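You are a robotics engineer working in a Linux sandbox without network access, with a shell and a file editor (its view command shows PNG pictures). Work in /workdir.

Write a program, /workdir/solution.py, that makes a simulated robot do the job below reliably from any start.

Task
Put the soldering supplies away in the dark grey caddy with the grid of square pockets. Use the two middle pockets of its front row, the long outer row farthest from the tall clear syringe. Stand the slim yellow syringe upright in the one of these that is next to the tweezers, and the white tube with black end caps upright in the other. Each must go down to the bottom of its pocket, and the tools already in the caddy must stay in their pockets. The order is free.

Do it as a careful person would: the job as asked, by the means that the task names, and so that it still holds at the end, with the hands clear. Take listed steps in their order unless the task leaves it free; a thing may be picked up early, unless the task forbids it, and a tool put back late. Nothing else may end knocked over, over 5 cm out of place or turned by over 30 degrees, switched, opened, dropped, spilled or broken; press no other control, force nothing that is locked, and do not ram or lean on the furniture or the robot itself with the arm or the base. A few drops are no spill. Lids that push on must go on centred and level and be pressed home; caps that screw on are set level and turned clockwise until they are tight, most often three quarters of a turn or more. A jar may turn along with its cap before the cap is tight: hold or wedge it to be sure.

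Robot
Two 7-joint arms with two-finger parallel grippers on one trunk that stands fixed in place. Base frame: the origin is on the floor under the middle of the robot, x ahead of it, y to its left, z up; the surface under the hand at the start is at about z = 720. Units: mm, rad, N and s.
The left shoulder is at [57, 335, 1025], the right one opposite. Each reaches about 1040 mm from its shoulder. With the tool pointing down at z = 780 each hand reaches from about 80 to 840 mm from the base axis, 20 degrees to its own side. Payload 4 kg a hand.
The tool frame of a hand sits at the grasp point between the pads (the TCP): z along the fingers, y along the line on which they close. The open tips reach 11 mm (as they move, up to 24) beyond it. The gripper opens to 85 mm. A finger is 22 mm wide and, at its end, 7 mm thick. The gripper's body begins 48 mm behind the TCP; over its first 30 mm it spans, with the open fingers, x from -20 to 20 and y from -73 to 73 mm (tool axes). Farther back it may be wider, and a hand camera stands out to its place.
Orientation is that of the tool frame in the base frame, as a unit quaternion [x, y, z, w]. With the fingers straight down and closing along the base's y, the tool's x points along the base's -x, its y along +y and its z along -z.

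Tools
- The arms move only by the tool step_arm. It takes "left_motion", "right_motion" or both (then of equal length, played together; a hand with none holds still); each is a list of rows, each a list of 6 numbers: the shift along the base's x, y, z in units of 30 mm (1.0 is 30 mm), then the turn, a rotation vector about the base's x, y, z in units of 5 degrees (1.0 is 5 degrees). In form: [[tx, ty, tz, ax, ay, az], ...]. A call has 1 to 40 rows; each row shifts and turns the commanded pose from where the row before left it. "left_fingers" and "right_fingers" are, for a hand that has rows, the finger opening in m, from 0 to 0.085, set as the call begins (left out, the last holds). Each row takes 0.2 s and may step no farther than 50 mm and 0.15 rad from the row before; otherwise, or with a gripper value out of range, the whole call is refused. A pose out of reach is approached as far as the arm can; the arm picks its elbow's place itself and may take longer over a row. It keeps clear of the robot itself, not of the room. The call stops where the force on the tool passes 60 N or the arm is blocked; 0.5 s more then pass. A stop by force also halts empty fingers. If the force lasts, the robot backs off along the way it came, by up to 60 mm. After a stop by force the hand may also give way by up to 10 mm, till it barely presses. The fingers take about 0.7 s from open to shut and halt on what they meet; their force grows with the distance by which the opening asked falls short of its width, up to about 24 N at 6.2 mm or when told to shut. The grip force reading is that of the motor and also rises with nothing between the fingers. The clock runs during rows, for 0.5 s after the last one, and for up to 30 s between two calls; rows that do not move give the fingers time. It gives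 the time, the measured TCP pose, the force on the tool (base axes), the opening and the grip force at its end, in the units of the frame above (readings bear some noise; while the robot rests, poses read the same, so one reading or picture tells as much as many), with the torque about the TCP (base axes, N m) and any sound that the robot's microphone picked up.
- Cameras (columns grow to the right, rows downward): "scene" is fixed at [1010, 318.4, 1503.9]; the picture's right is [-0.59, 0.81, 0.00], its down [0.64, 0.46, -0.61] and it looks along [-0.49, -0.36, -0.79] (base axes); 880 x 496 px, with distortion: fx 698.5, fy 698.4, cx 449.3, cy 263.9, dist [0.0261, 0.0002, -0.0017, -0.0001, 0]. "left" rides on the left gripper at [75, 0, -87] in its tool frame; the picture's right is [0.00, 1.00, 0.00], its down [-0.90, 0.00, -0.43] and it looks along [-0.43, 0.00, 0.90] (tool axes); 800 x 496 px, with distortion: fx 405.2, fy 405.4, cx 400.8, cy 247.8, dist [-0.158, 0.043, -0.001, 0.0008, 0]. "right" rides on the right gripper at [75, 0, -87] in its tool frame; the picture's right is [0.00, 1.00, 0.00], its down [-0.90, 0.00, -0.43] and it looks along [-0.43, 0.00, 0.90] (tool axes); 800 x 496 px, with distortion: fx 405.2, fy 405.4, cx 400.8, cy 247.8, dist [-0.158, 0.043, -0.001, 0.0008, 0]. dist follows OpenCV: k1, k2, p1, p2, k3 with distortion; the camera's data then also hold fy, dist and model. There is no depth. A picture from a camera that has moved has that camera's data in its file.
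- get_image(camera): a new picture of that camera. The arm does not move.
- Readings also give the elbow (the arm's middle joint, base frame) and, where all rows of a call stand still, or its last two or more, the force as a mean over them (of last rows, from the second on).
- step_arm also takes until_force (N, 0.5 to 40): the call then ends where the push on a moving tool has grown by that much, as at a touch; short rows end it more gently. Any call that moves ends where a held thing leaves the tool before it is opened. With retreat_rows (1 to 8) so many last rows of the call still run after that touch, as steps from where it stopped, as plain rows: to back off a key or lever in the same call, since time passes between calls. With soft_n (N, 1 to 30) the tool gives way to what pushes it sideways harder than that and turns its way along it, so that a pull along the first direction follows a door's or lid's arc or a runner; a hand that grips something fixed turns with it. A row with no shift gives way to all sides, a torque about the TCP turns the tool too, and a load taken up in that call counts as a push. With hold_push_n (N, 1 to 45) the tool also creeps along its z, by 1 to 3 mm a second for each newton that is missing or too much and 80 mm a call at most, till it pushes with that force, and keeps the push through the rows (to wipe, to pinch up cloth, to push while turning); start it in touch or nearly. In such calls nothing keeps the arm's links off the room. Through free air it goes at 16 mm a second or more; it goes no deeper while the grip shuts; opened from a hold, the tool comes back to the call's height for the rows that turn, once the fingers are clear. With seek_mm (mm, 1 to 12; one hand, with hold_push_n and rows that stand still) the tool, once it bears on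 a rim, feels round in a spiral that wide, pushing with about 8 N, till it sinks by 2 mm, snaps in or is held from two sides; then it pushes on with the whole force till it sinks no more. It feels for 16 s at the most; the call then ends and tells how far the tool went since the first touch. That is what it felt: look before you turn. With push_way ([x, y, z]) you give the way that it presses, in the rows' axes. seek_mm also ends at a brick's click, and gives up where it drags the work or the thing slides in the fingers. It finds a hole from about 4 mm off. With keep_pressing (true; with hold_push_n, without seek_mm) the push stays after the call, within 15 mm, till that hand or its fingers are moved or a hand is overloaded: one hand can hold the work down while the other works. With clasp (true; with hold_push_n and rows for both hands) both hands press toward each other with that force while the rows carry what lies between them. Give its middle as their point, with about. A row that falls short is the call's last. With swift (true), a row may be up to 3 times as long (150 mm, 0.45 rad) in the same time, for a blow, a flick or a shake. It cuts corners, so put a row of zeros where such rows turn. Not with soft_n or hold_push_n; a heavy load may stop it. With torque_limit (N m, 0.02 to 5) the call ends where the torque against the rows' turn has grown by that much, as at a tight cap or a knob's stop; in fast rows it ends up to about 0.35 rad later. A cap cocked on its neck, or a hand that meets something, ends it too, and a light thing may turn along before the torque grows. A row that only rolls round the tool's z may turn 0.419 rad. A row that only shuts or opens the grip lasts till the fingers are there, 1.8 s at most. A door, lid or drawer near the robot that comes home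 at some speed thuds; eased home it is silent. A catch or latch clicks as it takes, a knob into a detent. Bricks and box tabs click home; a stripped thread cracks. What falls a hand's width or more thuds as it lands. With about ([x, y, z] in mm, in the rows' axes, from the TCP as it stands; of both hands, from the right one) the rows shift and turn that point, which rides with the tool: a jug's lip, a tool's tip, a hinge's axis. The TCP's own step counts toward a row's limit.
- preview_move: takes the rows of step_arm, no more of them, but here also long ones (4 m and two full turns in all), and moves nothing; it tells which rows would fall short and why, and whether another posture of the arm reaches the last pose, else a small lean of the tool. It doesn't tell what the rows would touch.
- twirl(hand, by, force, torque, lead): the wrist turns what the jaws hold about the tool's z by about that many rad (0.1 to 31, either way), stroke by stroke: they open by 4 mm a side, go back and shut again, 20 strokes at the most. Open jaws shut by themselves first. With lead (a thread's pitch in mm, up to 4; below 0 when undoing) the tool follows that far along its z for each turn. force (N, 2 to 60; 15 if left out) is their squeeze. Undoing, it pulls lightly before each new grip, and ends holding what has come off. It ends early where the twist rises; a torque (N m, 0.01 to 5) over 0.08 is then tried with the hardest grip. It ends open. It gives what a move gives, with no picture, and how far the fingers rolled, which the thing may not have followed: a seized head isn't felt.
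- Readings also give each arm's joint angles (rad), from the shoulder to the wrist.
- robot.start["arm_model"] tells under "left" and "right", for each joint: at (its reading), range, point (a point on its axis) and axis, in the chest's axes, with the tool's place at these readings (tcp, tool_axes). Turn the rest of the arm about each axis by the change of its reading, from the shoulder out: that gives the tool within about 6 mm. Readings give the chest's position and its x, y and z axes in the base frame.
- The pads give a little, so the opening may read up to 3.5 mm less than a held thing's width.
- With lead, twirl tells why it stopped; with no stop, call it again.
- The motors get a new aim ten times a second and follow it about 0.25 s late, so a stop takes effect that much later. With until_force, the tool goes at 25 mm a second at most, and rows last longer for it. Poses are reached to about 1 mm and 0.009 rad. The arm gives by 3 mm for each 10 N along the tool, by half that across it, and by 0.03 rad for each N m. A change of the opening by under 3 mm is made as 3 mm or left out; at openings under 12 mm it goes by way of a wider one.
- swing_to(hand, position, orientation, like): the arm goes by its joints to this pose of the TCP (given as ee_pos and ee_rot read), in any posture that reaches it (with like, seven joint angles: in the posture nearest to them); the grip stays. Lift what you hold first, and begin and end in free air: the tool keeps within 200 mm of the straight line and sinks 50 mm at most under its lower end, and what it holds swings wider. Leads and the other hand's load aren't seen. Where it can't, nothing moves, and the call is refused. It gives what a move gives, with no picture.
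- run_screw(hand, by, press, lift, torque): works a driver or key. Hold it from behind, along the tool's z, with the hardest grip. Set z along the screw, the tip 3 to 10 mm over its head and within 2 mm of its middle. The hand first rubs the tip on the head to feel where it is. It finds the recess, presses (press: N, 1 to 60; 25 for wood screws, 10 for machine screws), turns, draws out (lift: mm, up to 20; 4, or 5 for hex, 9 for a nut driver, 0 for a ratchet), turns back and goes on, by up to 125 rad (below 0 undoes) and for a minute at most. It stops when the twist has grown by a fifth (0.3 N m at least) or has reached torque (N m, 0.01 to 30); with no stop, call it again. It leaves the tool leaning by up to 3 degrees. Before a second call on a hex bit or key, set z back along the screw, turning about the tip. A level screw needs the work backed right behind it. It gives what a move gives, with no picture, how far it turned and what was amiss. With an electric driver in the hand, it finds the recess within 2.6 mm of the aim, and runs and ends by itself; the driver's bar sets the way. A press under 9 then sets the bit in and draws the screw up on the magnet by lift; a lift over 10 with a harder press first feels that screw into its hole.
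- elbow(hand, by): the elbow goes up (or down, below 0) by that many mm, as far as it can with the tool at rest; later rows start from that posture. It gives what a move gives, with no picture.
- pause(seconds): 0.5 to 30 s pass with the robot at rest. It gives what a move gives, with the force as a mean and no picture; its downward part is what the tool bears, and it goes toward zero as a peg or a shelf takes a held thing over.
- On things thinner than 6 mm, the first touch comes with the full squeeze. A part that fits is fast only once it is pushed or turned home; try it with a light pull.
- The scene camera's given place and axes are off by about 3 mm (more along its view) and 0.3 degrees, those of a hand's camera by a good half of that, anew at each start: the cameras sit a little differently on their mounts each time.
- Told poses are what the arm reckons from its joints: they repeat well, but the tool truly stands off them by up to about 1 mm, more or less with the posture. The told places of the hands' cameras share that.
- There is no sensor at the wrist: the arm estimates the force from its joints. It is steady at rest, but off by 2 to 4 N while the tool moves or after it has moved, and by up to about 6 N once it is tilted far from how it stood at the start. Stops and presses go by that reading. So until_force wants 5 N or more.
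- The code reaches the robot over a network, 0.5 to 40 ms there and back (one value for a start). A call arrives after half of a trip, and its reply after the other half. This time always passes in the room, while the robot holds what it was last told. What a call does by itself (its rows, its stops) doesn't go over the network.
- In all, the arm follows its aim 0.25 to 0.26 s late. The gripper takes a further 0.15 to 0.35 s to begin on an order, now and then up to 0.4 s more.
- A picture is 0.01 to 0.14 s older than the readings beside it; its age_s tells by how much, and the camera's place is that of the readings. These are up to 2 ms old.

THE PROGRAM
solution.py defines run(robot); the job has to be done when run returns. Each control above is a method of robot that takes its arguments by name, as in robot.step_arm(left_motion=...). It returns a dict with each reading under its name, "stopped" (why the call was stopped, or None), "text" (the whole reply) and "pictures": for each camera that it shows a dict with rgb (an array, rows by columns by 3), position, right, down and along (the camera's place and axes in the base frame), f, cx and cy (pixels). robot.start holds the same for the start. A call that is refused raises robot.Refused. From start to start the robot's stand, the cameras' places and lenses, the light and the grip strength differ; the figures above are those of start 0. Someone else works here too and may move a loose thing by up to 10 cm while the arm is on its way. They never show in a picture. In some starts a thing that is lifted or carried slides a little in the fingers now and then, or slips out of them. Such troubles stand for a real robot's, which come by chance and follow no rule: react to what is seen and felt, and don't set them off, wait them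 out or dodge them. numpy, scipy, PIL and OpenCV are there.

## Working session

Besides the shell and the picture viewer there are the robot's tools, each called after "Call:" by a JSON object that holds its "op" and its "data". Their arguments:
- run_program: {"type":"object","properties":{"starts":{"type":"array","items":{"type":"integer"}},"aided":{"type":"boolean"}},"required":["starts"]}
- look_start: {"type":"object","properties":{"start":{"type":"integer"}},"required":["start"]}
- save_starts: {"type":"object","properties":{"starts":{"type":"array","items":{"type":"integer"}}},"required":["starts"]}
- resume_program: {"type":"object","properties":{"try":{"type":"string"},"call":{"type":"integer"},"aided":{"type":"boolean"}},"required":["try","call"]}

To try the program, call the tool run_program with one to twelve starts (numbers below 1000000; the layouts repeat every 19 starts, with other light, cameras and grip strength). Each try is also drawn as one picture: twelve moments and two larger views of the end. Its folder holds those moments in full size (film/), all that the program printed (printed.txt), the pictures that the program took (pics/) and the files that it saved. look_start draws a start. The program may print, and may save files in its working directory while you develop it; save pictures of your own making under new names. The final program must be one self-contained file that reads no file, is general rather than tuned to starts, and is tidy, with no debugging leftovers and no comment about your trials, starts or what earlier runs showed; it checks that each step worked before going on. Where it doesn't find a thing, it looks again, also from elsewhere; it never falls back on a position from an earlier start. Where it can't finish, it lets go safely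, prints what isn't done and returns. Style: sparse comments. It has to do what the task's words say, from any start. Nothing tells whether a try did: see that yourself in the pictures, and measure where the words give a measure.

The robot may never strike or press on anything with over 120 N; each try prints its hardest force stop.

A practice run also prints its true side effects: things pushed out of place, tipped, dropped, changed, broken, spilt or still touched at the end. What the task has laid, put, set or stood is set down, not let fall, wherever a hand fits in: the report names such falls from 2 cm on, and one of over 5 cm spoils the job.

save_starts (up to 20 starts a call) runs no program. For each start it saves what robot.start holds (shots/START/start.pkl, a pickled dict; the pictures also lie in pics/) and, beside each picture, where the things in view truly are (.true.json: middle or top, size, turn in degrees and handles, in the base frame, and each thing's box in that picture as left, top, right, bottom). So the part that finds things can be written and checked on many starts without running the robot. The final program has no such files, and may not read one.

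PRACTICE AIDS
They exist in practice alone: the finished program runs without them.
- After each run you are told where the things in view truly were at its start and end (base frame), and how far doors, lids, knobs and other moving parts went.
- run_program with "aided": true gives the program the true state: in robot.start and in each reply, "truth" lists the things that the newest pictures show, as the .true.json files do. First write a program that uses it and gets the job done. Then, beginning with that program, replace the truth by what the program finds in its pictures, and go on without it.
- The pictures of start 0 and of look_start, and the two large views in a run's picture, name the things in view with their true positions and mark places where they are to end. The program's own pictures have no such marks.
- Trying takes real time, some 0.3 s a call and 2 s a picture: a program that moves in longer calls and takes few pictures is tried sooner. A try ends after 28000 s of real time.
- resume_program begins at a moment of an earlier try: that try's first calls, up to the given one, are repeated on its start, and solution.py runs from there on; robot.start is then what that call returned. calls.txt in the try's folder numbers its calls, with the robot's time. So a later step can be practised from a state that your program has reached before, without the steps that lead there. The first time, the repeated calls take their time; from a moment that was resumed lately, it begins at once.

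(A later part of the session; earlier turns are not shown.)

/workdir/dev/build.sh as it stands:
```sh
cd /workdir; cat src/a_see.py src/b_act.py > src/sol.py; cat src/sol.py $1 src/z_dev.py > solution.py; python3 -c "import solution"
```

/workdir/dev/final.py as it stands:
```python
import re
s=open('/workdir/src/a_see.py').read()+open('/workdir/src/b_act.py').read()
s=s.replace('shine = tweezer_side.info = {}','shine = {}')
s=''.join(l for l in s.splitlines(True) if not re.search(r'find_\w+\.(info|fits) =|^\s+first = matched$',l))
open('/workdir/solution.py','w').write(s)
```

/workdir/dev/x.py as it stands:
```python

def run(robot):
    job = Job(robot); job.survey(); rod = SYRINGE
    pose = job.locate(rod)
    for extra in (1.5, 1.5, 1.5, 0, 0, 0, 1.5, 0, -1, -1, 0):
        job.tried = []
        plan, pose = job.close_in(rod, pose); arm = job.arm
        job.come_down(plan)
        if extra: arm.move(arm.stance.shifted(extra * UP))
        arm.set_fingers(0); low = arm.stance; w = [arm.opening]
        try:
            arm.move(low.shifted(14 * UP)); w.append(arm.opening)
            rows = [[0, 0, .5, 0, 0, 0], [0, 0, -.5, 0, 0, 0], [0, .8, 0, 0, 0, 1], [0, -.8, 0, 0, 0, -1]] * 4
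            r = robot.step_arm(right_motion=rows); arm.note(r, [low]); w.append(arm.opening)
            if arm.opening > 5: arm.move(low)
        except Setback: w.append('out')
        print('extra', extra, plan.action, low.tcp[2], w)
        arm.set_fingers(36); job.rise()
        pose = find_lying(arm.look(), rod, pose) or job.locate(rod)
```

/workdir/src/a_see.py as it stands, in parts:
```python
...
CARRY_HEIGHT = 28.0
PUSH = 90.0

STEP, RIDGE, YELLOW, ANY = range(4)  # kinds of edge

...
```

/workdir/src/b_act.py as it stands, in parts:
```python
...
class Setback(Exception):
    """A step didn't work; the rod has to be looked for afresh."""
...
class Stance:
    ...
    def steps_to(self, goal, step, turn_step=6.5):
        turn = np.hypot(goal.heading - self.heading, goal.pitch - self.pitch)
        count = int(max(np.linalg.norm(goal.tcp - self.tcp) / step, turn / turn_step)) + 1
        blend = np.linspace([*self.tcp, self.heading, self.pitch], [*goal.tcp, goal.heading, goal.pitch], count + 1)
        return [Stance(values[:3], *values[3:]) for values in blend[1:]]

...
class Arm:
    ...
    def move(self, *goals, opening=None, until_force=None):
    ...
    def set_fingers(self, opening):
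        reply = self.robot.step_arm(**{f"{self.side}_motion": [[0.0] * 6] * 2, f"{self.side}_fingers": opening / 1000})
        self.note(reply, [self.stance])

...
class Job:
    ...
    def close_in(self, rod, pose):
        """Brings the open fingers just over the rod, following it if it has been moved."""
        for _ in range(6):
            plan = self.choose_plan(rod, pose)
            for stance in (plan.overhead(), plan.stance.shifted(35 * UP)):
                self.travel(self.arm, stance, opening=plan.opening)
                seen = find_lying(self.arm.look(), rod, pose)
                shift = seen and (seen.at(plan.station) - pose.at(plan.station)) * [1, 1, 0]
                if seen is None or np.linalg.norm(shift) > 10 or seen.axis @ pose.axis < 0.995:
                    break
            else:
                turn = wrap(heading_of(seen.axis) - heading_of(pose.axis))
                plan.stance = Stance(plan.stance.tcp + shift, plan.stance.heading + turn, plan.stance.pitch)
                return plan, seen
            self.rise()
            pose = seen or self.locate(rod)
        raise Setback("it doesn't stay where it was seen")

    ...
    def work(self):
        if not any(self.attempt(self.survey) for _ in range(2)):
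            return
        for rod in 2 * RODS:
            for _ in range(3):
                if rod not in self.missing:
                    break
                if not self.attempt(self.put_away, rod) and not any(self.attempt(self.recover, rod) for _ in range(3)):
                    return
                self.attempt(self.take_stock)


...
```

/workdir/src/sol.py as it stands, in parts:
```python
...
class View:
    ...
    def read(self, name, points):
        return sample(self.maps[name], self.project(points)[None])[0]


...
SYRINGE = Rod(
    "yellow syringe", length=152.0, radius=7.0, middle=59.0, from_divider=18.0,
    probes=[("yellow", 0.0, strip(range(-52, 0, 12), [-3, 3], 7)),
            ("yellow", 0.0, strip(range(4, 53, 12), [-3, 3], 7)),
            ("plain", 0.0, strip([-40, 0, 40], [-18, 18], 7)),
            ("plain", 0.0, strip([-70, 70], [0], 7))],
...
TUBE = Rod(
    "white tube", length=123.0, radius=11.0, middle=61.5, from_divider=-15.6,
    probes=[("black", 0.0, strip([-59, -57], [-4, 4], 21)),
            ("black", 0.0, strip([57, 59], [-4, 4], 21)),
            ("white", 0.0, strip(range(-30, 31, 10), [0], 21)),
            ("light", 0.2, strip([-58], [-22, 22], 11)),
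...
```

```bash
cd /workdir && sed -i 's/for extra in (1.5, 1.5, 1.5, 0, 0, 0, 1.5, 0, -1, -1, 0)/res = []\n    for extra in (0,) * 10/; s/        print(.extra., extra, plan.action, low.tcp\[2\], w)/        res.append(plan.action[:2] + ("-OUT" if "out" in w or 0 in w else ""))/' dev/x.py; echo "    print('grips', *res)" >> dev/x.py; sh dev/build.sh dev/x.py
```

```text
(no output)
```

Call:
{"op": "run_program", "data": {"starts": [38,39,52,57], "aided": true}}

```text
start 38: the program ran to its end; ended at 183 s after 145 calls; force stops 0; side effects: none; picture: runs/024_start38/film.png
truly, at the start (base frame, mm): flux syringe middle [660.0, 174.0, 727.0], turned 0.0 degrees; solder wire tube middle [771.0, -148.0, 733.0], turned 52.0 degrees; ceramic tweezers middle [781.0, 155.0, 790.0], turned -135.0 degrees; straight tweezers middle [779.0, 184.0, 782.0], turned -135.0 degrees; straight tweezers middle [811.0, 186.0, 795.0], turned -136.0 degrees; lint-free wipe middle [856.0, 351.0, 791.0], its own corners [[800.0, 416.0, 791.0], [804.0, 281.0, 791.0], [912.0, 285.0, 791.0], [908.0, 420.0, 791.0]], 100% lying open; steel pick middle [808.0, 151.0, 782.0], turned -135.0 degrees; coated tweezers middle [840.0, 184.0, 798.0], turned -136.0 degrees; sealed wipe pack middle [854.0, 353.0, 774.0], turned -90.0 degrees; straight tweezers middle [811.0, 124.0, 795.0], turned -136.0 degrees; straight tweezers middle [839.0, 152.0, 794.0], turned -136.0 degrees; sealed wipe pack middle [854.0, 354.0, 741.0], turned -90.0 degrees; wipe tray middle [854.0, 354.0, 741.0], turned -90.0 degrees; steel probe middle [840.0, 121.0, 789.0], turned -135.0 degrees; large syringe middle [876.0, 125.0, 837.0], turned -136.0 degrees; tweezer caddy middle [820.0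, 100.0, 770.0], turned -90.0 degrees
truly, at the end (base frame, mm): flux syringe middle [674.0, 172.0, 727.0], turned 9.0 degrees; solder wire tube middle [771.0, -148.0, 733.0], turned 52.0 degrees; ceramic tweezers middle [781.0, 155.0, 790.0], turned -136.0 degrees; straight tweezers middle [779.0, 184.0, 782.0], turned -135.0 degrees; straight tweezers middle [811.0, 124.0, 795.0], turned -136.0 degrees; steel pick middle [808.0, 151.0, 782.0], turned -135.0 degrees; straight tweezers middle [811.0, 186.0, 795.0], turned -136.0 degrees; straight tweezers middle [839.0, 152.0, 794.0], turned -136.0 degrees; coated tweezers middle [840.0, 184.0, 798.0], turned -136.0 degrees; steel probe middle [840.0, 121.0, 789.0], turned -135.0 degrees; tweezer caddy middle [820.0, 100.0, 770.0], turned -90.0 degrees; large syringe middle [876.0, 125.0, 837.0], turned -136.0 degrees; lint-free wipe middle [856.0, 351.0, 791.0], its own corners [[800.0, 416.0, 791.0], [804.0, 281.0, 791.0], [912.0, 285.0, 791.0], [908.0, 420.0, 791.0]], 100% lying open; sealed wipe pack middle [854.0, 353.0, 774.0], turned -90.0 degrees; sealed wipe pack middle [854.0, 354.0, 741.0], turned -90.0 degrees; wipe tray middle [854.0, 354.0, 741.0], turned -90.0 degrees
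truly, parts that move: glass dispenser dish slides from 0 (shut) to 6 (open) mm: -0 at the start, -0 to -0 on the way, -0 at the end
grips st st st st st st st st st st

start 39: the program ran to its end; ended at 185 s after 145 calls; force stops 0; side effects: none; picture: runs/024_start39/film.png
truly, at the start (base frame, mm): flux syringe middle [610.0, 124.0, 727.0], turned 0.0 degrees; tweezer caddy first pocket top [724.0, 65.0, 724.0], turned -90.0 degrees; solder wire tube middle [721.0, -198.0, 733.0], turned 52.0 degrees; tweezer caddy second pocket top [724.0, 34.0, 724.0], turned -90.0 degrees; ceramic tweezers middle [731.0, 105.0, 790.0], turned -135.0 degrees; straight tweezers middle [729.0, 134.0, 782.0], turned -135.0 degrees; straight tweezers middle [761.0, 136.0, 795.0], turned -136.0 degrees; steel pick middle [758.0, 101.0, 782.0], turned -135.0 degrees; straight tweezers middle [761.0, 74.0, 795.0], turned -136.0 degrees; coated tweezers middle [790.0, 134.0, 798.0], turned -136.0 degrees; straight tweezers middle [789.0, 102.0, 794.0], turned -136.0 degrees; lint-free wipe middle [806.0, 301.0, 791.0], its own corners [[750.0, 367.0, 791.0], [754.0, 232.0, 791.0], [862.0, 235.0, 791.0], [858.0, 370.0, 791.0]], 100% lying open; sealed wipe pack middle [804.0, 303.0, 774.0], turned -90.0 degrees; coated tweezers middle [823.0, 134.0, 806.0], turned -135.0 degrees; steel probe middle [790.0, 71.0, 789.0], turned -135.0 degrees; solder wire middle [700.0, -387.0, 725.0]
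truly, at the end (base frame, mm): flux syringe middle [596.0, 124.0, 727.0], turned -11.0 degrees; tweezer caddy first pocket top [724.0, 65.0, 724.0], turned -90.0 degrees; solder wire tube middle [721.0, -198.0, 733.0], turned 52.0 degrees; ceramic tweezers middle [731.0, 105.0, 790.0], turned -136.0 degrees; straight tweezers middle [729.0, 134.0, 782.0], turned -135.0 degrees; straight tweezers middle [761.0, 74.0, 795.0], turned -136.0 degrees; steel pick middle [758.0, 101.0, 782.0], turned -135.0 degrees; straight tweezers middle [761.0, 136.0, 795.0], turned -136.0 degrees; straight tweezers middle [789.0, 102.0, 794.0], turned -136.0 degrees; coated tweezers middle [790.0, 134.0, 798.0], turned -136.0 degrees; steel probe middle [790.0, 71.0, 789.0], turned -135.0 degrees; tweezer caddy middle [770.0, 50.0, 770.0], turned -90.0 degrees; large syringe middle [826.0, 75.0, 837.0], turned -136.0 degrees; coated tweezers middle [822.0, 134.0, 806.0], turned -135.0 degrees; lint-free wipe middle [806.0, 301.0, 791.0], its own corners [[750.0, 367.0, 791.0], [754.0, 232.0, 791.0], [862.0, 235.0, 791.0], [858.0, 370.0, 791.0]], 100% lying open; sealed wipe pack middle [804.0, 303.0, 774.0], turned -90.0 degrees
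truly, parts that move: glass dispenser dish slides from 0 (shut) to 6 (open) mm: -0 at the start, -0 to -0 on the way, -0 at the end
grips st st st st st st st st st st

start 52: the program ran to its end; ended at 170 s after 139 calls; force stops 0; side effects: none; picture: runs/024_start52/film.png
truly, at the start (base frame, mm): flux syringe middle [660.0, 124.0, 727.0], turned 0.0 degrees; tweezer caddy first pocket top [774.0, 65.0, 724.0], turned -90.0 degrees; solder wire tube middle [771.0, -198.0, 733.0], turned 52.0 degrees; tweezer caddy second pocket top [774.0, 34.0, 724.0], turned -90.0 degrees; ceramic tweezers middle [781.0, 105.0, 790.0], turned -135.0 degrees; solder wire middle [750.0, -387.0, 725.0]; straight tweezers middle [779.0, 134.0, 782.0], turned -135.0 degrees; glass dispenser dish middle [885.0, -335.0, 841.0], slid to -0.0 (shut 0.0, open 6.0); glass dispenser pump cap middle [885.0, -335.0, 817.0], turned -110.0 degrees; straight tweezers middle [811.0, 136.0, 795.0], turned -136.0 degrees; lint-free wipe middle [856.0, 301.0, 791.0], its own corners [[800.0, 367.0, 791.0], [804.0, 232.0, 791.0], [912.0, 235.0, 791.0], [908.0, 370.0, 791.0]], 100% lying open; sealed wipe pack middle [854.0, 303.0, 774.0], turned -90.0 degrees; coated tweezers middle [840.0, 134.0, 798.0], turned -136.0 degrees; steel pick middle [808.0, 101.0, 782.0], turned -135.0 degrees; glass alcohol dispenser middle [885.0, -335.0, 771.0], turned -110.0 degrees; straight tweezers middle [811.0, 74.0, 795.0], turned -136.0 degrees
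truly, at the end (base frame, mm): flux syringe middle [648.0, 148.0, 727.0], turned -8.0 degrees; solder wire tube middle [771.0, -198.0, 733.0], turned 52.0 degrees; tweezer caddy second pocket top [774.0, 34.0, 724.0], turned -90.0 degrees; ceramic tweezers middle [781.0, 105.0, 790.0], turned -136.0 degrees; straight tweezers middle [779.0, 134.0, 782.0], turned -135.0 degrees; straight tweezers middle [811.0, 136.0, 795.0], turned -136.0 degrees; steel pick middle [808.0, 101.0, 782.0], turned -135.0 degrees; straight tweezers middle [811.0, 74.0, 795.0], turned -136.0 degrees; coated tweezers middle [840.0, 134.0, 798.0], turned -136.0 degrees; straight tweezers middle [839.0, 102.0, 794.0], turned -136.0 degrees; steel probe middle [840.0, 71.0, 789.0], turned -135.0 degrees; tweezer caddy middle [820.0, 50.0, 770.0], turned -90.0 degrees; coated tweezers middle [872.0, 134.0, 806.0], turned -135.0 degrees; large syringe middle [876.0, 75.0, 837.0], turned -136.0 degrees; lint-free wipe middle [856.0, 301.0, 791.0], its own corners [[800.0, 367.0, 791.0], [804.0, 232.0, 791.0], [912.0, 235.0, 791.0], [908.0, 370.0, 791.0]], 100% lying open; sealed wipe pack middle [854.0, 303.0, 774.0], turned -90.0 degrees
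truly, parts that move: glass dispenser dish slides from 0 (shut) to 6 (open) mm: -0 at the start, -0 to -0 on the way, -0 at the end; microscope boom turns from -4 (shut) to 18 (open) degrees: 0 at the start, 0 to 0 on the way, 0 at the end
grips st st-OUT st-OUT st st-OUT st st st st-OUT st

start 57: the program ran to its end; ended at 186 s after 145 calls; force stops 0; side effects: none; picture: runs/024_start57/film.png
truly, at the start (base frame, mm): flux syringe middle [660.0, 174.0, 727.0], turned 0.0 degrees; tweezer caddy first pocket top [774.0, 115.0, 724.0], turned -90.0 degrees; solder wire tube middle [771.0, -148.0, 733.0], turned 52.0 degrees; tweezer caddy second pocket top [774.0, 84.0, 724.0], turned -90.0 degrees; ceramic tweezers middle [781.0, 155.0, 790.0], turned -135.0 degrees; solder wire middle [750.0, -337.0, 725.0]; straight tweezers middle [779.0, 184.0, 782.0], turned -135.0 degrees; straight tweezers middle [811.0, 186.0, 795.0], turned -136.0 degrees; lint-free wipe middle [856.0, 351.0, 791.0], its own corners [[800.0, 417.0, 791.0], [804.0, 282.0, 791.0], [912.0, 285.0, 791.0], [908.0, 420.0, 791.0]], 100% lying open; glass dispenser dish middle [885.0, -285.0, 841.0], slid to -0.0 (shut 0.0, open 6.0); sealed wipe pack middle [854.0, 353.0, 774.0], turned -90.0 degrees; glass dispenser pump cap middle [885.0, -285.0, 817.0], turned -110.0 degrees; coated tweezers middle [840.0, 184.0, 798.0], turned -136.0 degrees; steel pick middle [808.0, 151.0, 782.0], turned -135.0 degrees; straight tweezers middle [811.0, 124.0, 795.0], turned -136.0 degrees; sealed wipe pack middle [854.0, 354.0, 741.0], turned -90.0 degrees
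truly, at the end (base frame, mm): flux syringe middle [658.0, 175.0, 727.0], turned -1.0 degrees; tweezer caddy first pocket top [774.0, 115.0, 724.0], turned -90.0 degrees; solder wire tube middle [771.0, -148.0, 733.0], turned 52.0 degrees; tweezer caddy second pocket top [774.0, 84.0, 724.0], turned -90.0 degrees; ceramic tweezers middle [781.0, 155.0, 790.0], turned -136.0 degrees; straight tweezers middle [779.0, 184.0, 782.0], turned -135.0 degrees; straight tweezers middle [811.0, 124.0, 795.0], turned -136.0 degrees; steel pick middle [808.0, 151.0, 782.0], turned -135.0 degrees; straight tweezers middle [811.0, 186.0, 795.0], turned -136.0 degrees; straight tweezers middle [839.0, 152.0, 794.0], turned -136.0 degrees; coated tweezers middle [840.0, 184.0, 798.0], turned -136.0 degrees; steel probe middle [840.0, 121.0, 789.0], turned -135.0 degrees; tweezer caddy middle [820.0, 100.0, 770.0], turned -90.0 degrees; large syringe middle [876.0, 125.0, 837.0], turned -136.0 degrees; coated tweezers middle [872.0, 184.0, 806.0], turned -135.0 degrees; lint-free wipe middle [856.0, 351.0, 791.0], its own corners [[800.0, 417.0, 791.0], [804.0, 282.0, 791.0], [912.0, 285.0, 791.0], [908.0, 420.0, 791.0]], 100% lying open
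truly, parts that move: glass dispenser dish slides from 0 (shut) to 6 (open) mm: -0 at the start, -0 to -0 on the way, -0 at the end
grips st st st st st st st st st st
```

View /workdir/runs/023_start48/film.png

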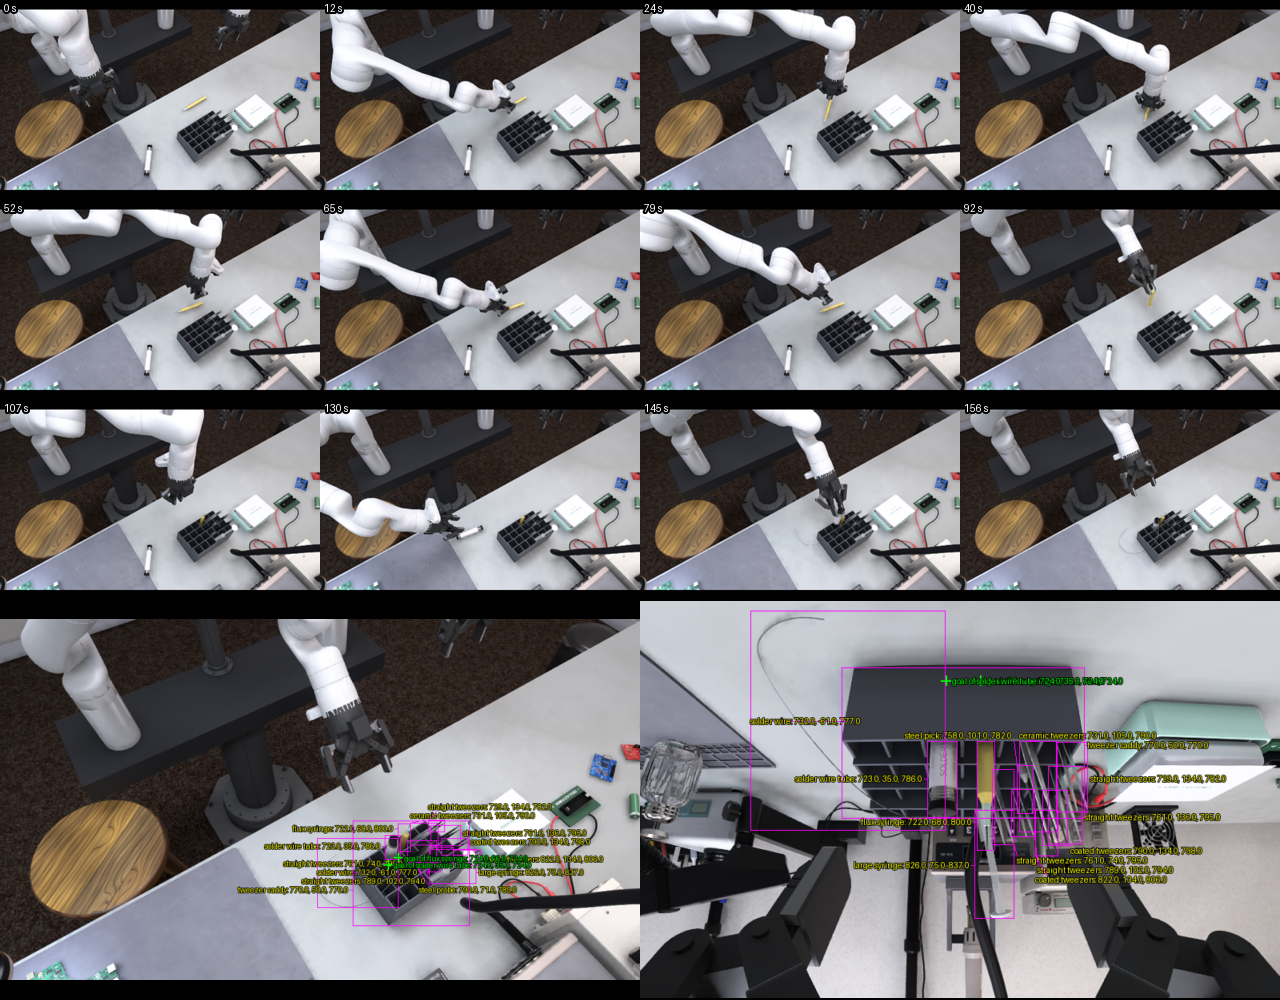

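```bash
cd /workdir && python3 - <<'E'
s=open('src/b_act.py').read()
s=s.replace('''            for _ in range(3):
                if rod not in self.missing:''','''            for _ in range(6):
                if rod not in self.missing:''')
open('src/b_act.py','w').write(s)
E
cat > dev/drop.py <<'E'

# ======== DEV: lets the rod go part-way through the turn
_carry = Job.carry
_DROPS = {SYRINGE: [0.5, 0.62, 0.72], TUBE: [0.3, 0.6]}
def _dropping(self, rod, goal):
    if goal.pitch > 25 and self.arm.stance.pitch < -25 and _DROPS[rod]:
        f = _DROPS[rod].pop(0); steps = self.arm.stance.steps_to(goal, 2)
        self.arm.move(steps[int(f * len(steps))]); self.arm.set_fingers(2 * rod.radius + 3); self.arm.set_fingers(0)
        raise Setback('dropped at %s w%s' % (f, self.arm.opening))
    _carry(self, rod, goal)
Job.carry = _dropping
E
sh dev/build.sh dev/drop.py
```

```text
(no output)
```

Call:
{"op": "run_program", "data": {"starts": [0,1,2,3], "aided": true}}

```text
start 0: the program ran to its end; ended at 321 s after 220 calls; force stops 0; side effects: none; picture: runs/025_start0/film.png
truly, at the start (base frame, mm): flux syringe middle [660.0, 174.0, 727.0], turned 0.0 degrees; tweezer caddy first pocket top [774.0, 115.0, 724.0], turned -90.0 degrees; solder wire tube middle [771.0, -148.0, 733.0], turned 52.0 degrees; tweezer caddy second pocket top [774.0, 84.0, 724.0], turned -90.0 degrees; ceramic tweezers middle [781.0, 155.0, 790.0], turned -135.0 degrees; solder wire middle [750.0, -337.0, 725.0]; straight tweezers middle [779.0, 184.0, 782.0], turned -135.0 degrees; glass dispenser dish middle [885.0, -285.0, 841.0], slid to -0.0 (shut 0.0, open 6.0); straight tweezers middle [811.0, 186.0, 795.0], turned -136.0 degrees; glass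 dispenser pump cap middle [885.0, -285.0, 817.0], turned -110.0 degrees; steel pick middle [808.0, 151.0, 782.0], turned -135.0 degrees; coated tweezers middle [840.0, 184.0, 798.0], turned -136.0 degrees; straight tweezers middle [811.0, 124.0, 795.0], turned -136.0 degrees; lint-free wipe middle [856.0, 351.0, 791.0], its own corners [[800.0, 416.0, 791.0], [804.0, 281.0, 791.0], [912.0, 285.0, 791.0], [908.0, 420.0, 791.0]], 100% lying open; glass alcohol dispenser middle [885.0, -285.0, 771.0], turned -110.0 degrees; straight tweezers middle [839.0, 152.0, 794.0], turned -136.0 degrees
truly, at the end (base frame, mm): flux syringe middle [774.0, 119.0, 800.0], turned -168.0 degrees; tweezer caddy first pocket top [774.0, 115.0, 724.0], turned -90.0 degrees; solder wire tube middle [773.0, 84.0, 786.0], turned -163.0 degrees; tweezer caddy second pocket top [774.0, 84.0, 724.0], turned -90.0 degrees; ceramic tweezers middle [781.0, 155.0, 790.0], turned -136.0 degrees; solder wire middle [727.0, 42.0, 786.0]; straight tweezers middle [811.0, 124.0, 795.0], turned -136.0 degrees; straight tweezers middle [779.0, 184.0, 782.0], turned -135.0 degrees; steel pick middle [808.0, 151.0, 782.0], turned -135.0 degrees; straight tweezers middle [811.0, 186.0, 795.0], turned -136.0 degrees; straight tweezers middle [839.0, 152.0, 794.0], turned -136.0 degrees; steel probe middle [840.0, 121.0, 789.0], turned -135.0 degrees; coated tweezers middle [840.0, 184.0, 798.0], turned -136.0 degrees; large syringe middle [876.0, 125.0, 837.0], turned -136.0 degrees; tweezer caddy middle [820.0, 100.0, 770.0], turned -90.0 degrees; coated tweezers middle [873.0, 183.0, 806.0], turned -135.0 degrees
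truly, parts that move: glass dispenser dish slides from 0 (shut) to 6 (open) mm: -0 at the start, -0 to -0 on the way, -0 at the end; zoom ring turns from 0 (shut) to 120 (open) degrees: 0 at the start, 0 to 0 on the way, 0 at the end; microscope head arm turns from -35 (shut) to 35 (open) degrees: -0 at the start, -0 to -0 on the way, -0 at the end; video microscope slides from -20 (shut) to 20 (open) mm: -0 at the start, -0 to -0 on the way, -0 at the end; microscope boom turns from -4 (shut) to 18 (open) degrees: 0 at the start, 0 to 0 on the way, 0 at the end; focus knob turns from -180 (shut) to 180 (open) degrees: -0.3 at the start, -0.3 to -0.3 on the way, -0.3 at the end; elbow lock knob turns from 0 (shut) to 180 (open) degrees: 0 at the start, 0 to 0 on the way, 0 at the end; microscope elbow turns from -40 (shut) to 6 (open) degrees: 0 at the start, 0 to 0 on the way, 0 at the end
yellow syringe: dropped at 0.5 w0.0
yellow syringe: dropped at 0.62 w0.0
yellow syringe: dropped at 0.72 w0.0
white tube: dropped at 0.3 w0.0
white tube: dropped at 0.6 w0.0

start 1: the program ran to its end; ended at 303 s after 215 calls; force stops 0; side effects: none; picture: runs/025_start1/film.png
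truly, at the start (base frame, mm): flux syringe middle [610.0, 124.0, 727.0], turned 0.0 degrees; solder wire tube middle [721.0, -198.0, 733.0], turned 52.0 degrees; ceramic tweezers middle [731.0, 105.0, 790.0], turned -135.0 degrees; solder wire middle [700.0, -387.0, 725.0]; straight tweezers middle [761.0, 74.0, 795.0], turned -136.0 degrees; glass dispenser dish middle [835.0, -335.0, 841.0], slid to -0.0 (shut 0.0, open 6.0); glass dispenser pump cap middle [835.0, -335.0, 817.0], turned -110.0 degrees; straight tweezers middle [729.0, 134.0, 782.0], turned -135.0 degrees; steel probe middle [790.0, 71.0, 789.0], turned -135.0 degrees; tweezer caddy middle [770.0, 50.0, 770.0], turned -90.0 degrees; straight tweezers middle [761.0, 136.0, 795.0], turned -136.0 degrees; steel pick middle [758.0, 101.0, 782.0], turned -135.0 degrees; glass alcohol dispenser middle [835.0, -335.0, 771.0], turned -110.0 degrees; large syringe middle [826.0, 75.0, 837.0], turned -136.0 degrees; straight tweezers middle [789.0, 102.0, 794.0], turned -136.0 degrees; lint-free wipe middle [806.0, 301.0, 791.0], its own corners [[750.0, 366.0, 791.0], [754.0, 231.0, 791.0], [862.0, 235.0, 791.0], [858.0, 370.0, 791.0]], 100% lying open
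truly, at the end (base frame, mm): flux syringe middle [723.0, 69.0, 800.0], turned 45.0 degrees; tweezer caddy first pocket top [724.0, 65.0, 724.0], turned -90.0 degrees; solder wire tube middle [723.0, 35.0, 786.0], turned 104.0 degrees; tweezer caddy second pocket top [724.0, 34.0, 724.0], turned -90.0 degrees; ceramic tweezers middle [731.0, 105.0, 790.0], turned -136.0 degrees; solder wire middle [713.0, 31.0, 774.0]; straight tweezers middle [761.0, 74.0, 795.0], turned -136.0 degrees; straight tweezers middle [729.0, 134.0, 782.0], turned -135.0 degrees; steel pick middle [758.0, 101.0, 782.0], turned -135.0 degrees; straight tweezers middle [761.0, 136.0, 795.0], turned -136.0 degrees; straight tweezers middle [789.0, 102.0, 794.0], turned -136.0 degrees; steel probe middle [790.0, 71.0, 789.0], turned -135.0 degrees; coated tweezers middle [790.0, 134.0, 798.0], turned -136.0 degrees; large syringe middle [826.0, 75.0, 837.0], turned -136.0 degrees; tweezer caddy middle [770.0, 50.0, 770.0], turned -90.0 degrees; coated tweezers middle [823.0, 133.0, 806.0], turned -135.0 degrees
truly, parts that move: glass dispenser dish slides from 0 (shut) to 6 (open) mm: -0 at the start, -0 to -0 on the way, -0 at the end; elbow lock knob turns from 0 (shut) to 180 (open) degrees: 0 at the start, 0 to 0 on the way, 0 at the end; microscope elbow turns from -40 (shut) to 6 (open) degrees: 0 at the start, 0 to 0 on the way, 0 at the end; microscope boom turns from -4 (shut) to 18 (open) degrees: 0 at the start, 0 to 0 on the way, 0 at the end
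yellow syringe: dropped at 0.5 w0.0
yellow syringe: dropped at 0.62 w0.0
yellow syringe: dropped at 0.72 w0.0
yellow syringe: stopped in row 6 (right hand): the held thing left the tool; the commanded pose is now the mea
white tube: dropped at 0.3 w0.0
white tube: dropped at 0.6 w0.0

start 2: the program ran to its end; ended at 377 s after 259 calls; force stops 0; side effects: none; picture: runs/025_start2/film.png
truly, at the start (base frame, mm): flux syringe middle [660.0, 124.0, 727.0], turned 0.0 degrees; tweezer caddy first pocket top [774.0, 65.0, 724.0], turned -90.0 degrees; solder wire tube middle [771.0, -198.0, 733.0], turned 52.0 degrees; tweezer caddy second pocket top [774.0, 34.0, 724.0], turned -90.0 degrees; ceramic tweezers middle [781.0, 105.0, 790.0], turned -135.0 degrees; solder wire middle [750.0, -387.0, 725.0]; glass dispenser dish middle [885.0, -335.0, 841.0], slid to -0.0 (shut 0.0, open 6.0); glass dispenser pump cap middle [885.0, -335.0, 817.0], turned -110.0 degrees; glass alcohol dispenser middle [885.0, -335.0, 771.0], turned -110.0 degrees; straight tweezers middle [779.0, 134.0, 782.0], turned -135.0 degrees; ring light lead middle [690.0, -644.0, 902.0]; straight tweezers middle [811.0, 136.0, 795.0], turned -136.0 degrees; microscope boom middle [961.0, -422.0, 920.0], turned to 0.0 degrees (shut -4.0, open 18.0); zoom ring middle [613.0, -679.0, 943.0], turned to 0.0 degrees (shut 0.0, open 120.0); microscope head arm middle [773.0, -636.0, 951.0], turned to -0.0 degrees (shut -35.0, open 35.0); silicone work mat middle [751.0, -576.0, 722.0], turned -90.0 degrees
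truly, at the end (base frame, mm): flux syringe middle [774.0, 68.0, 800.0], turned 10.0 degrees; tweezer caddy first pocket top [774.0, 65.0, 724.0], turned -90.0 degrees; solder wire tube middle [774.0, 34.0, 786.0], turned -136.0 degrees; tweezer caddy second pocket top [774.0, 34.0, 724.0], turned -90.0 degrees; ceramic tweezers middle [781.0, 105.0, 790.0], turned -135.0 degrees; solder wire middle [679.0, -43.0, 758.0]; straight tweezers middle [811.0, 74.0, 795.0], turned -136.0 degrees; straight tweezers middle [779.0, 134.0, 782.0], turned -135.0 degrees; steel pick middle [808.0, 101.0, 782.0], turned -135.0 degrees; straight tweezers middle [811.0, 136.0, 795.0], turned -136.0 degrees; straight tweezers middle [839.0, 102.0, 794.0], turned -136.0 degrees; steel probe middle [840.0, 71.0, 789.0], turned -135.0 degrees; coated tweezers middle [840.0, 134.0, 798.0], turned -136.0 degrees; large syringe middle [876.0, 75.0, 837.0], turned -135.0 degrees; tweezer caddy middle [820.0, 50.0, 770.0], turned -90.0 degrees; coated tweezers middle [873.0, 133.0, 806.0], turned -135.0 degrees
truly, parts that move: glass dispenser dish slides from 0 (shut) to 6 (open) mm: -0 at the start, -0 to -0 on the way, -0 at the end; microscope boom turns from -4 (shut) to 18 (open) degrees: 0 at the start, 0 to 0 on the way, 0 at the end; zoom ring turns from 0 (shut) to 120 (open) degrees: 0 at the start, 0 to 0 on the way, 0 at the end; microscope head arm turns from -35 (shut) to 35 (open) degrees: -0 at the start, -0 to -0 on the way, -0 at the end; video microscope slides from -20 (shut) to 20 (open) mm: -0 at the start, -0 to -0 on the way, -0 at the end; elbow lock knob turns from 0 (shut) to 180 (open) degrees: 0 at the start, 0 to 0 on the way, 0 at the end; microscope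 elbow turns from -40 (shut) to 6 (open) degrees: 0 at the start, 0 to 0 on the way, 0 at the end
yellow syringe: dropped at 0.5 w0.0
yellow syringe: stopped in row 2 (right hand): the held thing left the tool; the commanded pose is now the mea
yellow syringe: dropped at 0.62 w0.0
yellow syringe: dropped at 0.72 w0.0
white tube: dropped at 0.3 w0.0
white tube: dropped at 0.6 w0.0

start 3: the program ran to its end; ended at 308 s after 210 calls; force stops 0; side effects: none; picture: runs/025_start3/film.png
truly, at the start (base frame, mm): flux syringe middle [660.0, 174.0, 727.0], turned 0.0 degrees; tweezer caddy first pocket top [774.0, 115.0, 724.0], turned -90.0 degrees; solder wire tube middle [771.0, -148.0, 733.0], turned 52.0 degrees; tweezer caddy second pocket top [774.0, 84.0, 724.0], turned -90.0 degrees; ceramic tweezers middle [781.0, 155.0, 790.0], turned -135.0 degrees; solder wire middle [750.0, -337.0, 725.0]; glass dispenser dish middle [885.0, -285.0, 841.0], slid to -0.0 (shut 0.0, open 6.0); glass dispenser pump cap middle [885.0, -285.0, 817.0], turned -110.0 degrees; glass alcohol dispenser middle [885.0, -285.0, 771.0], turned -110.0 degrees; ring light lead middle [690.0, -594.0, 902.0]; straight tweezers middle [779.0, 184.0, 782.0], turned -135.0 degrees; microscope boom middle [961.0, -372.0, 920.0], turned to 0.0 degrees (shut -4.0, open 18.0); microscope head arm middle [773.0, -586.0, 951.0], turned to -0.0 degrees (shut -35.0, open 35.0); silicone work mat middle [751.0, -526.0, 722.0], turned -90.0 degrees; video microscope middle [621.0, -634.0, 1011.0], slid to -0.0 (shut -20.0, open 20.0); straight tweezers middle [811.0, 186.0, 795.0], turned -136.0 degrees
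truly, at the end (base frame, mm): flux syringe middle [773.0, 119.0, 800.0], turned -8.0 degrees; tweezer caddy first pocket top [774.0, 116.0, 724.0], turned -90.0 degrees; solder wire tube middle [773.0, 87.0, 786.0], turned 44.0 degrees; tweezer caddy second pocket top [774.0, 85.0, 724.0], turned -90.0 degrees; ceramic tweezers middle [781.0, 156.0, 790.0], turned -136.0 degrees; solder wire middle [760.0, 4.0, 776.0]; straight tweezers middle [811.0, 125.0, 795.0], turned -136.0 degrees; straight tweezers middle [780.0, 185.0, 782.0], turned -136.0 degrees; steel pick middle [809.0, 152.0, 782.0], turned -136.0 degrees; straight tweezers middle [812.0, 187.0, 795.0], turned -136.0 degrees; straight tweezers middle [840.0, 153.0, 794.0], turned -136.0 degrees; steel probe middle [840.0, 122.0, 789.0], turned -135.0 degrees; coated tweezers middle [841.0, 185.0, 798.0], turned -136.0 degrees; large syringe middle [877.0, 126.0, 837.0], turned -136.0 degrees; tweezer caddy middle [820.0, 101.0, 770.0], turned -90.0 degrees; coated tweezers middle [873.0, 184.0, 806.0], turned -135.0 degrees
truly, parts that move: glass dispenser dish slides from 0 (shut) to 6 (open) mm: -0 at the start, -0 to -0 on the way, -0 at the end; microscope boom turns from -4 (shut) to 18 (open) degrees: 0 at the start, 0 to 0 on the way, 0 at the end; microscope head arm turns from -35 (shut) to 35 (open) degrees: -0 at the start, -0 to -0 on the way, -0 at the end; video microscope slides from -20 (shut) to 20 (open) mm: -0 at the start, -0 to -0 on the way, -0 at the end; microscope boom link turns from -18 (shut) to 4 (open) degrees: -0 at the start, -0 to -0 on the way, -0 at the end; elbow lock knob turns from 0 (shut) to 180 (open) degrees: 0 at the start, 0 to 0 on the way, 0 at the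 end; microscope elbow turns from -40 (shut) to 6 (open) degrees: 0 at the start, 0 to 0 on the way, 0 at the end
yellow syringe: dropped at 0.5 w0.0
yellow syringe: dropped at 0.62 w0.0
yellow syringe: dropped at 0.72 w0.0
white tube: dropped at 0.3 w0.0
white tube: dropped at 0.6 w0.0
```

```bash
cd /workdir && python3 - <<'E'
s=open('src/b_act.py').read()
s=s.replace('''            for _ in range(6):
                if rod not in self.missing:''','''            for _ in range(ATTEMPTS):
                if rod not in self.missing:''')
open('src/b_act.py','w').write(s)
s=open('src/a_see.py').read()
s=s.replace('PUSH = 90.0\n','PUSH = 90.0\nATTEMPTS = 6\n')
open('src/a_see.py','w').write(s)
E
python3 dev/final.py; python3 -c "import solution"; diff my/final_v1.py solution.py; cp solution.py my/final_v2.py; tail -32 solution.py
```

```text
27a28
> ATTEMPTS = 6
1000c1001
<             for _ in range(3):
---
>             for _ in range(ATTEMPTS):
            place = self.taken_at
            axis = place.to_base(self.hold).axis
            swing = np.degrees(np.arctan(axis[2] / (axis @ level(place.heading))))
            self.lay(rod, Stance(place.tcp, place.heading, max(place.pitch - swing, -58)))
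        else:
            self.let_go(rod)

    def attempt(self, step, *rods):
        try:
            step(*rods)
        except (Setback, self.robot.Refused) as setback:
            print(*(rod.name for rod in rods), setback, sep=": ")
            return False
        return True

    def work(self):
        if not any(self.attempt(self.survey) for _ in range(2)):
            return
        for rod in 2 * RODS:
            for _ in range(ATTEMPTS):
                if rod not in self.missing:
                    break
                if not self.attempt(self.put_away, rod) and not any(self.attempt(self.recover, rod) for _ in range(3)):
                    return
                self.attempt(self.take_stock)


def run(robot):
    job = Job(robot)
    job.work()
    for rod in job.missing:
        print(f"Not done: the {rod.name} is not standing in its pocket.")
```

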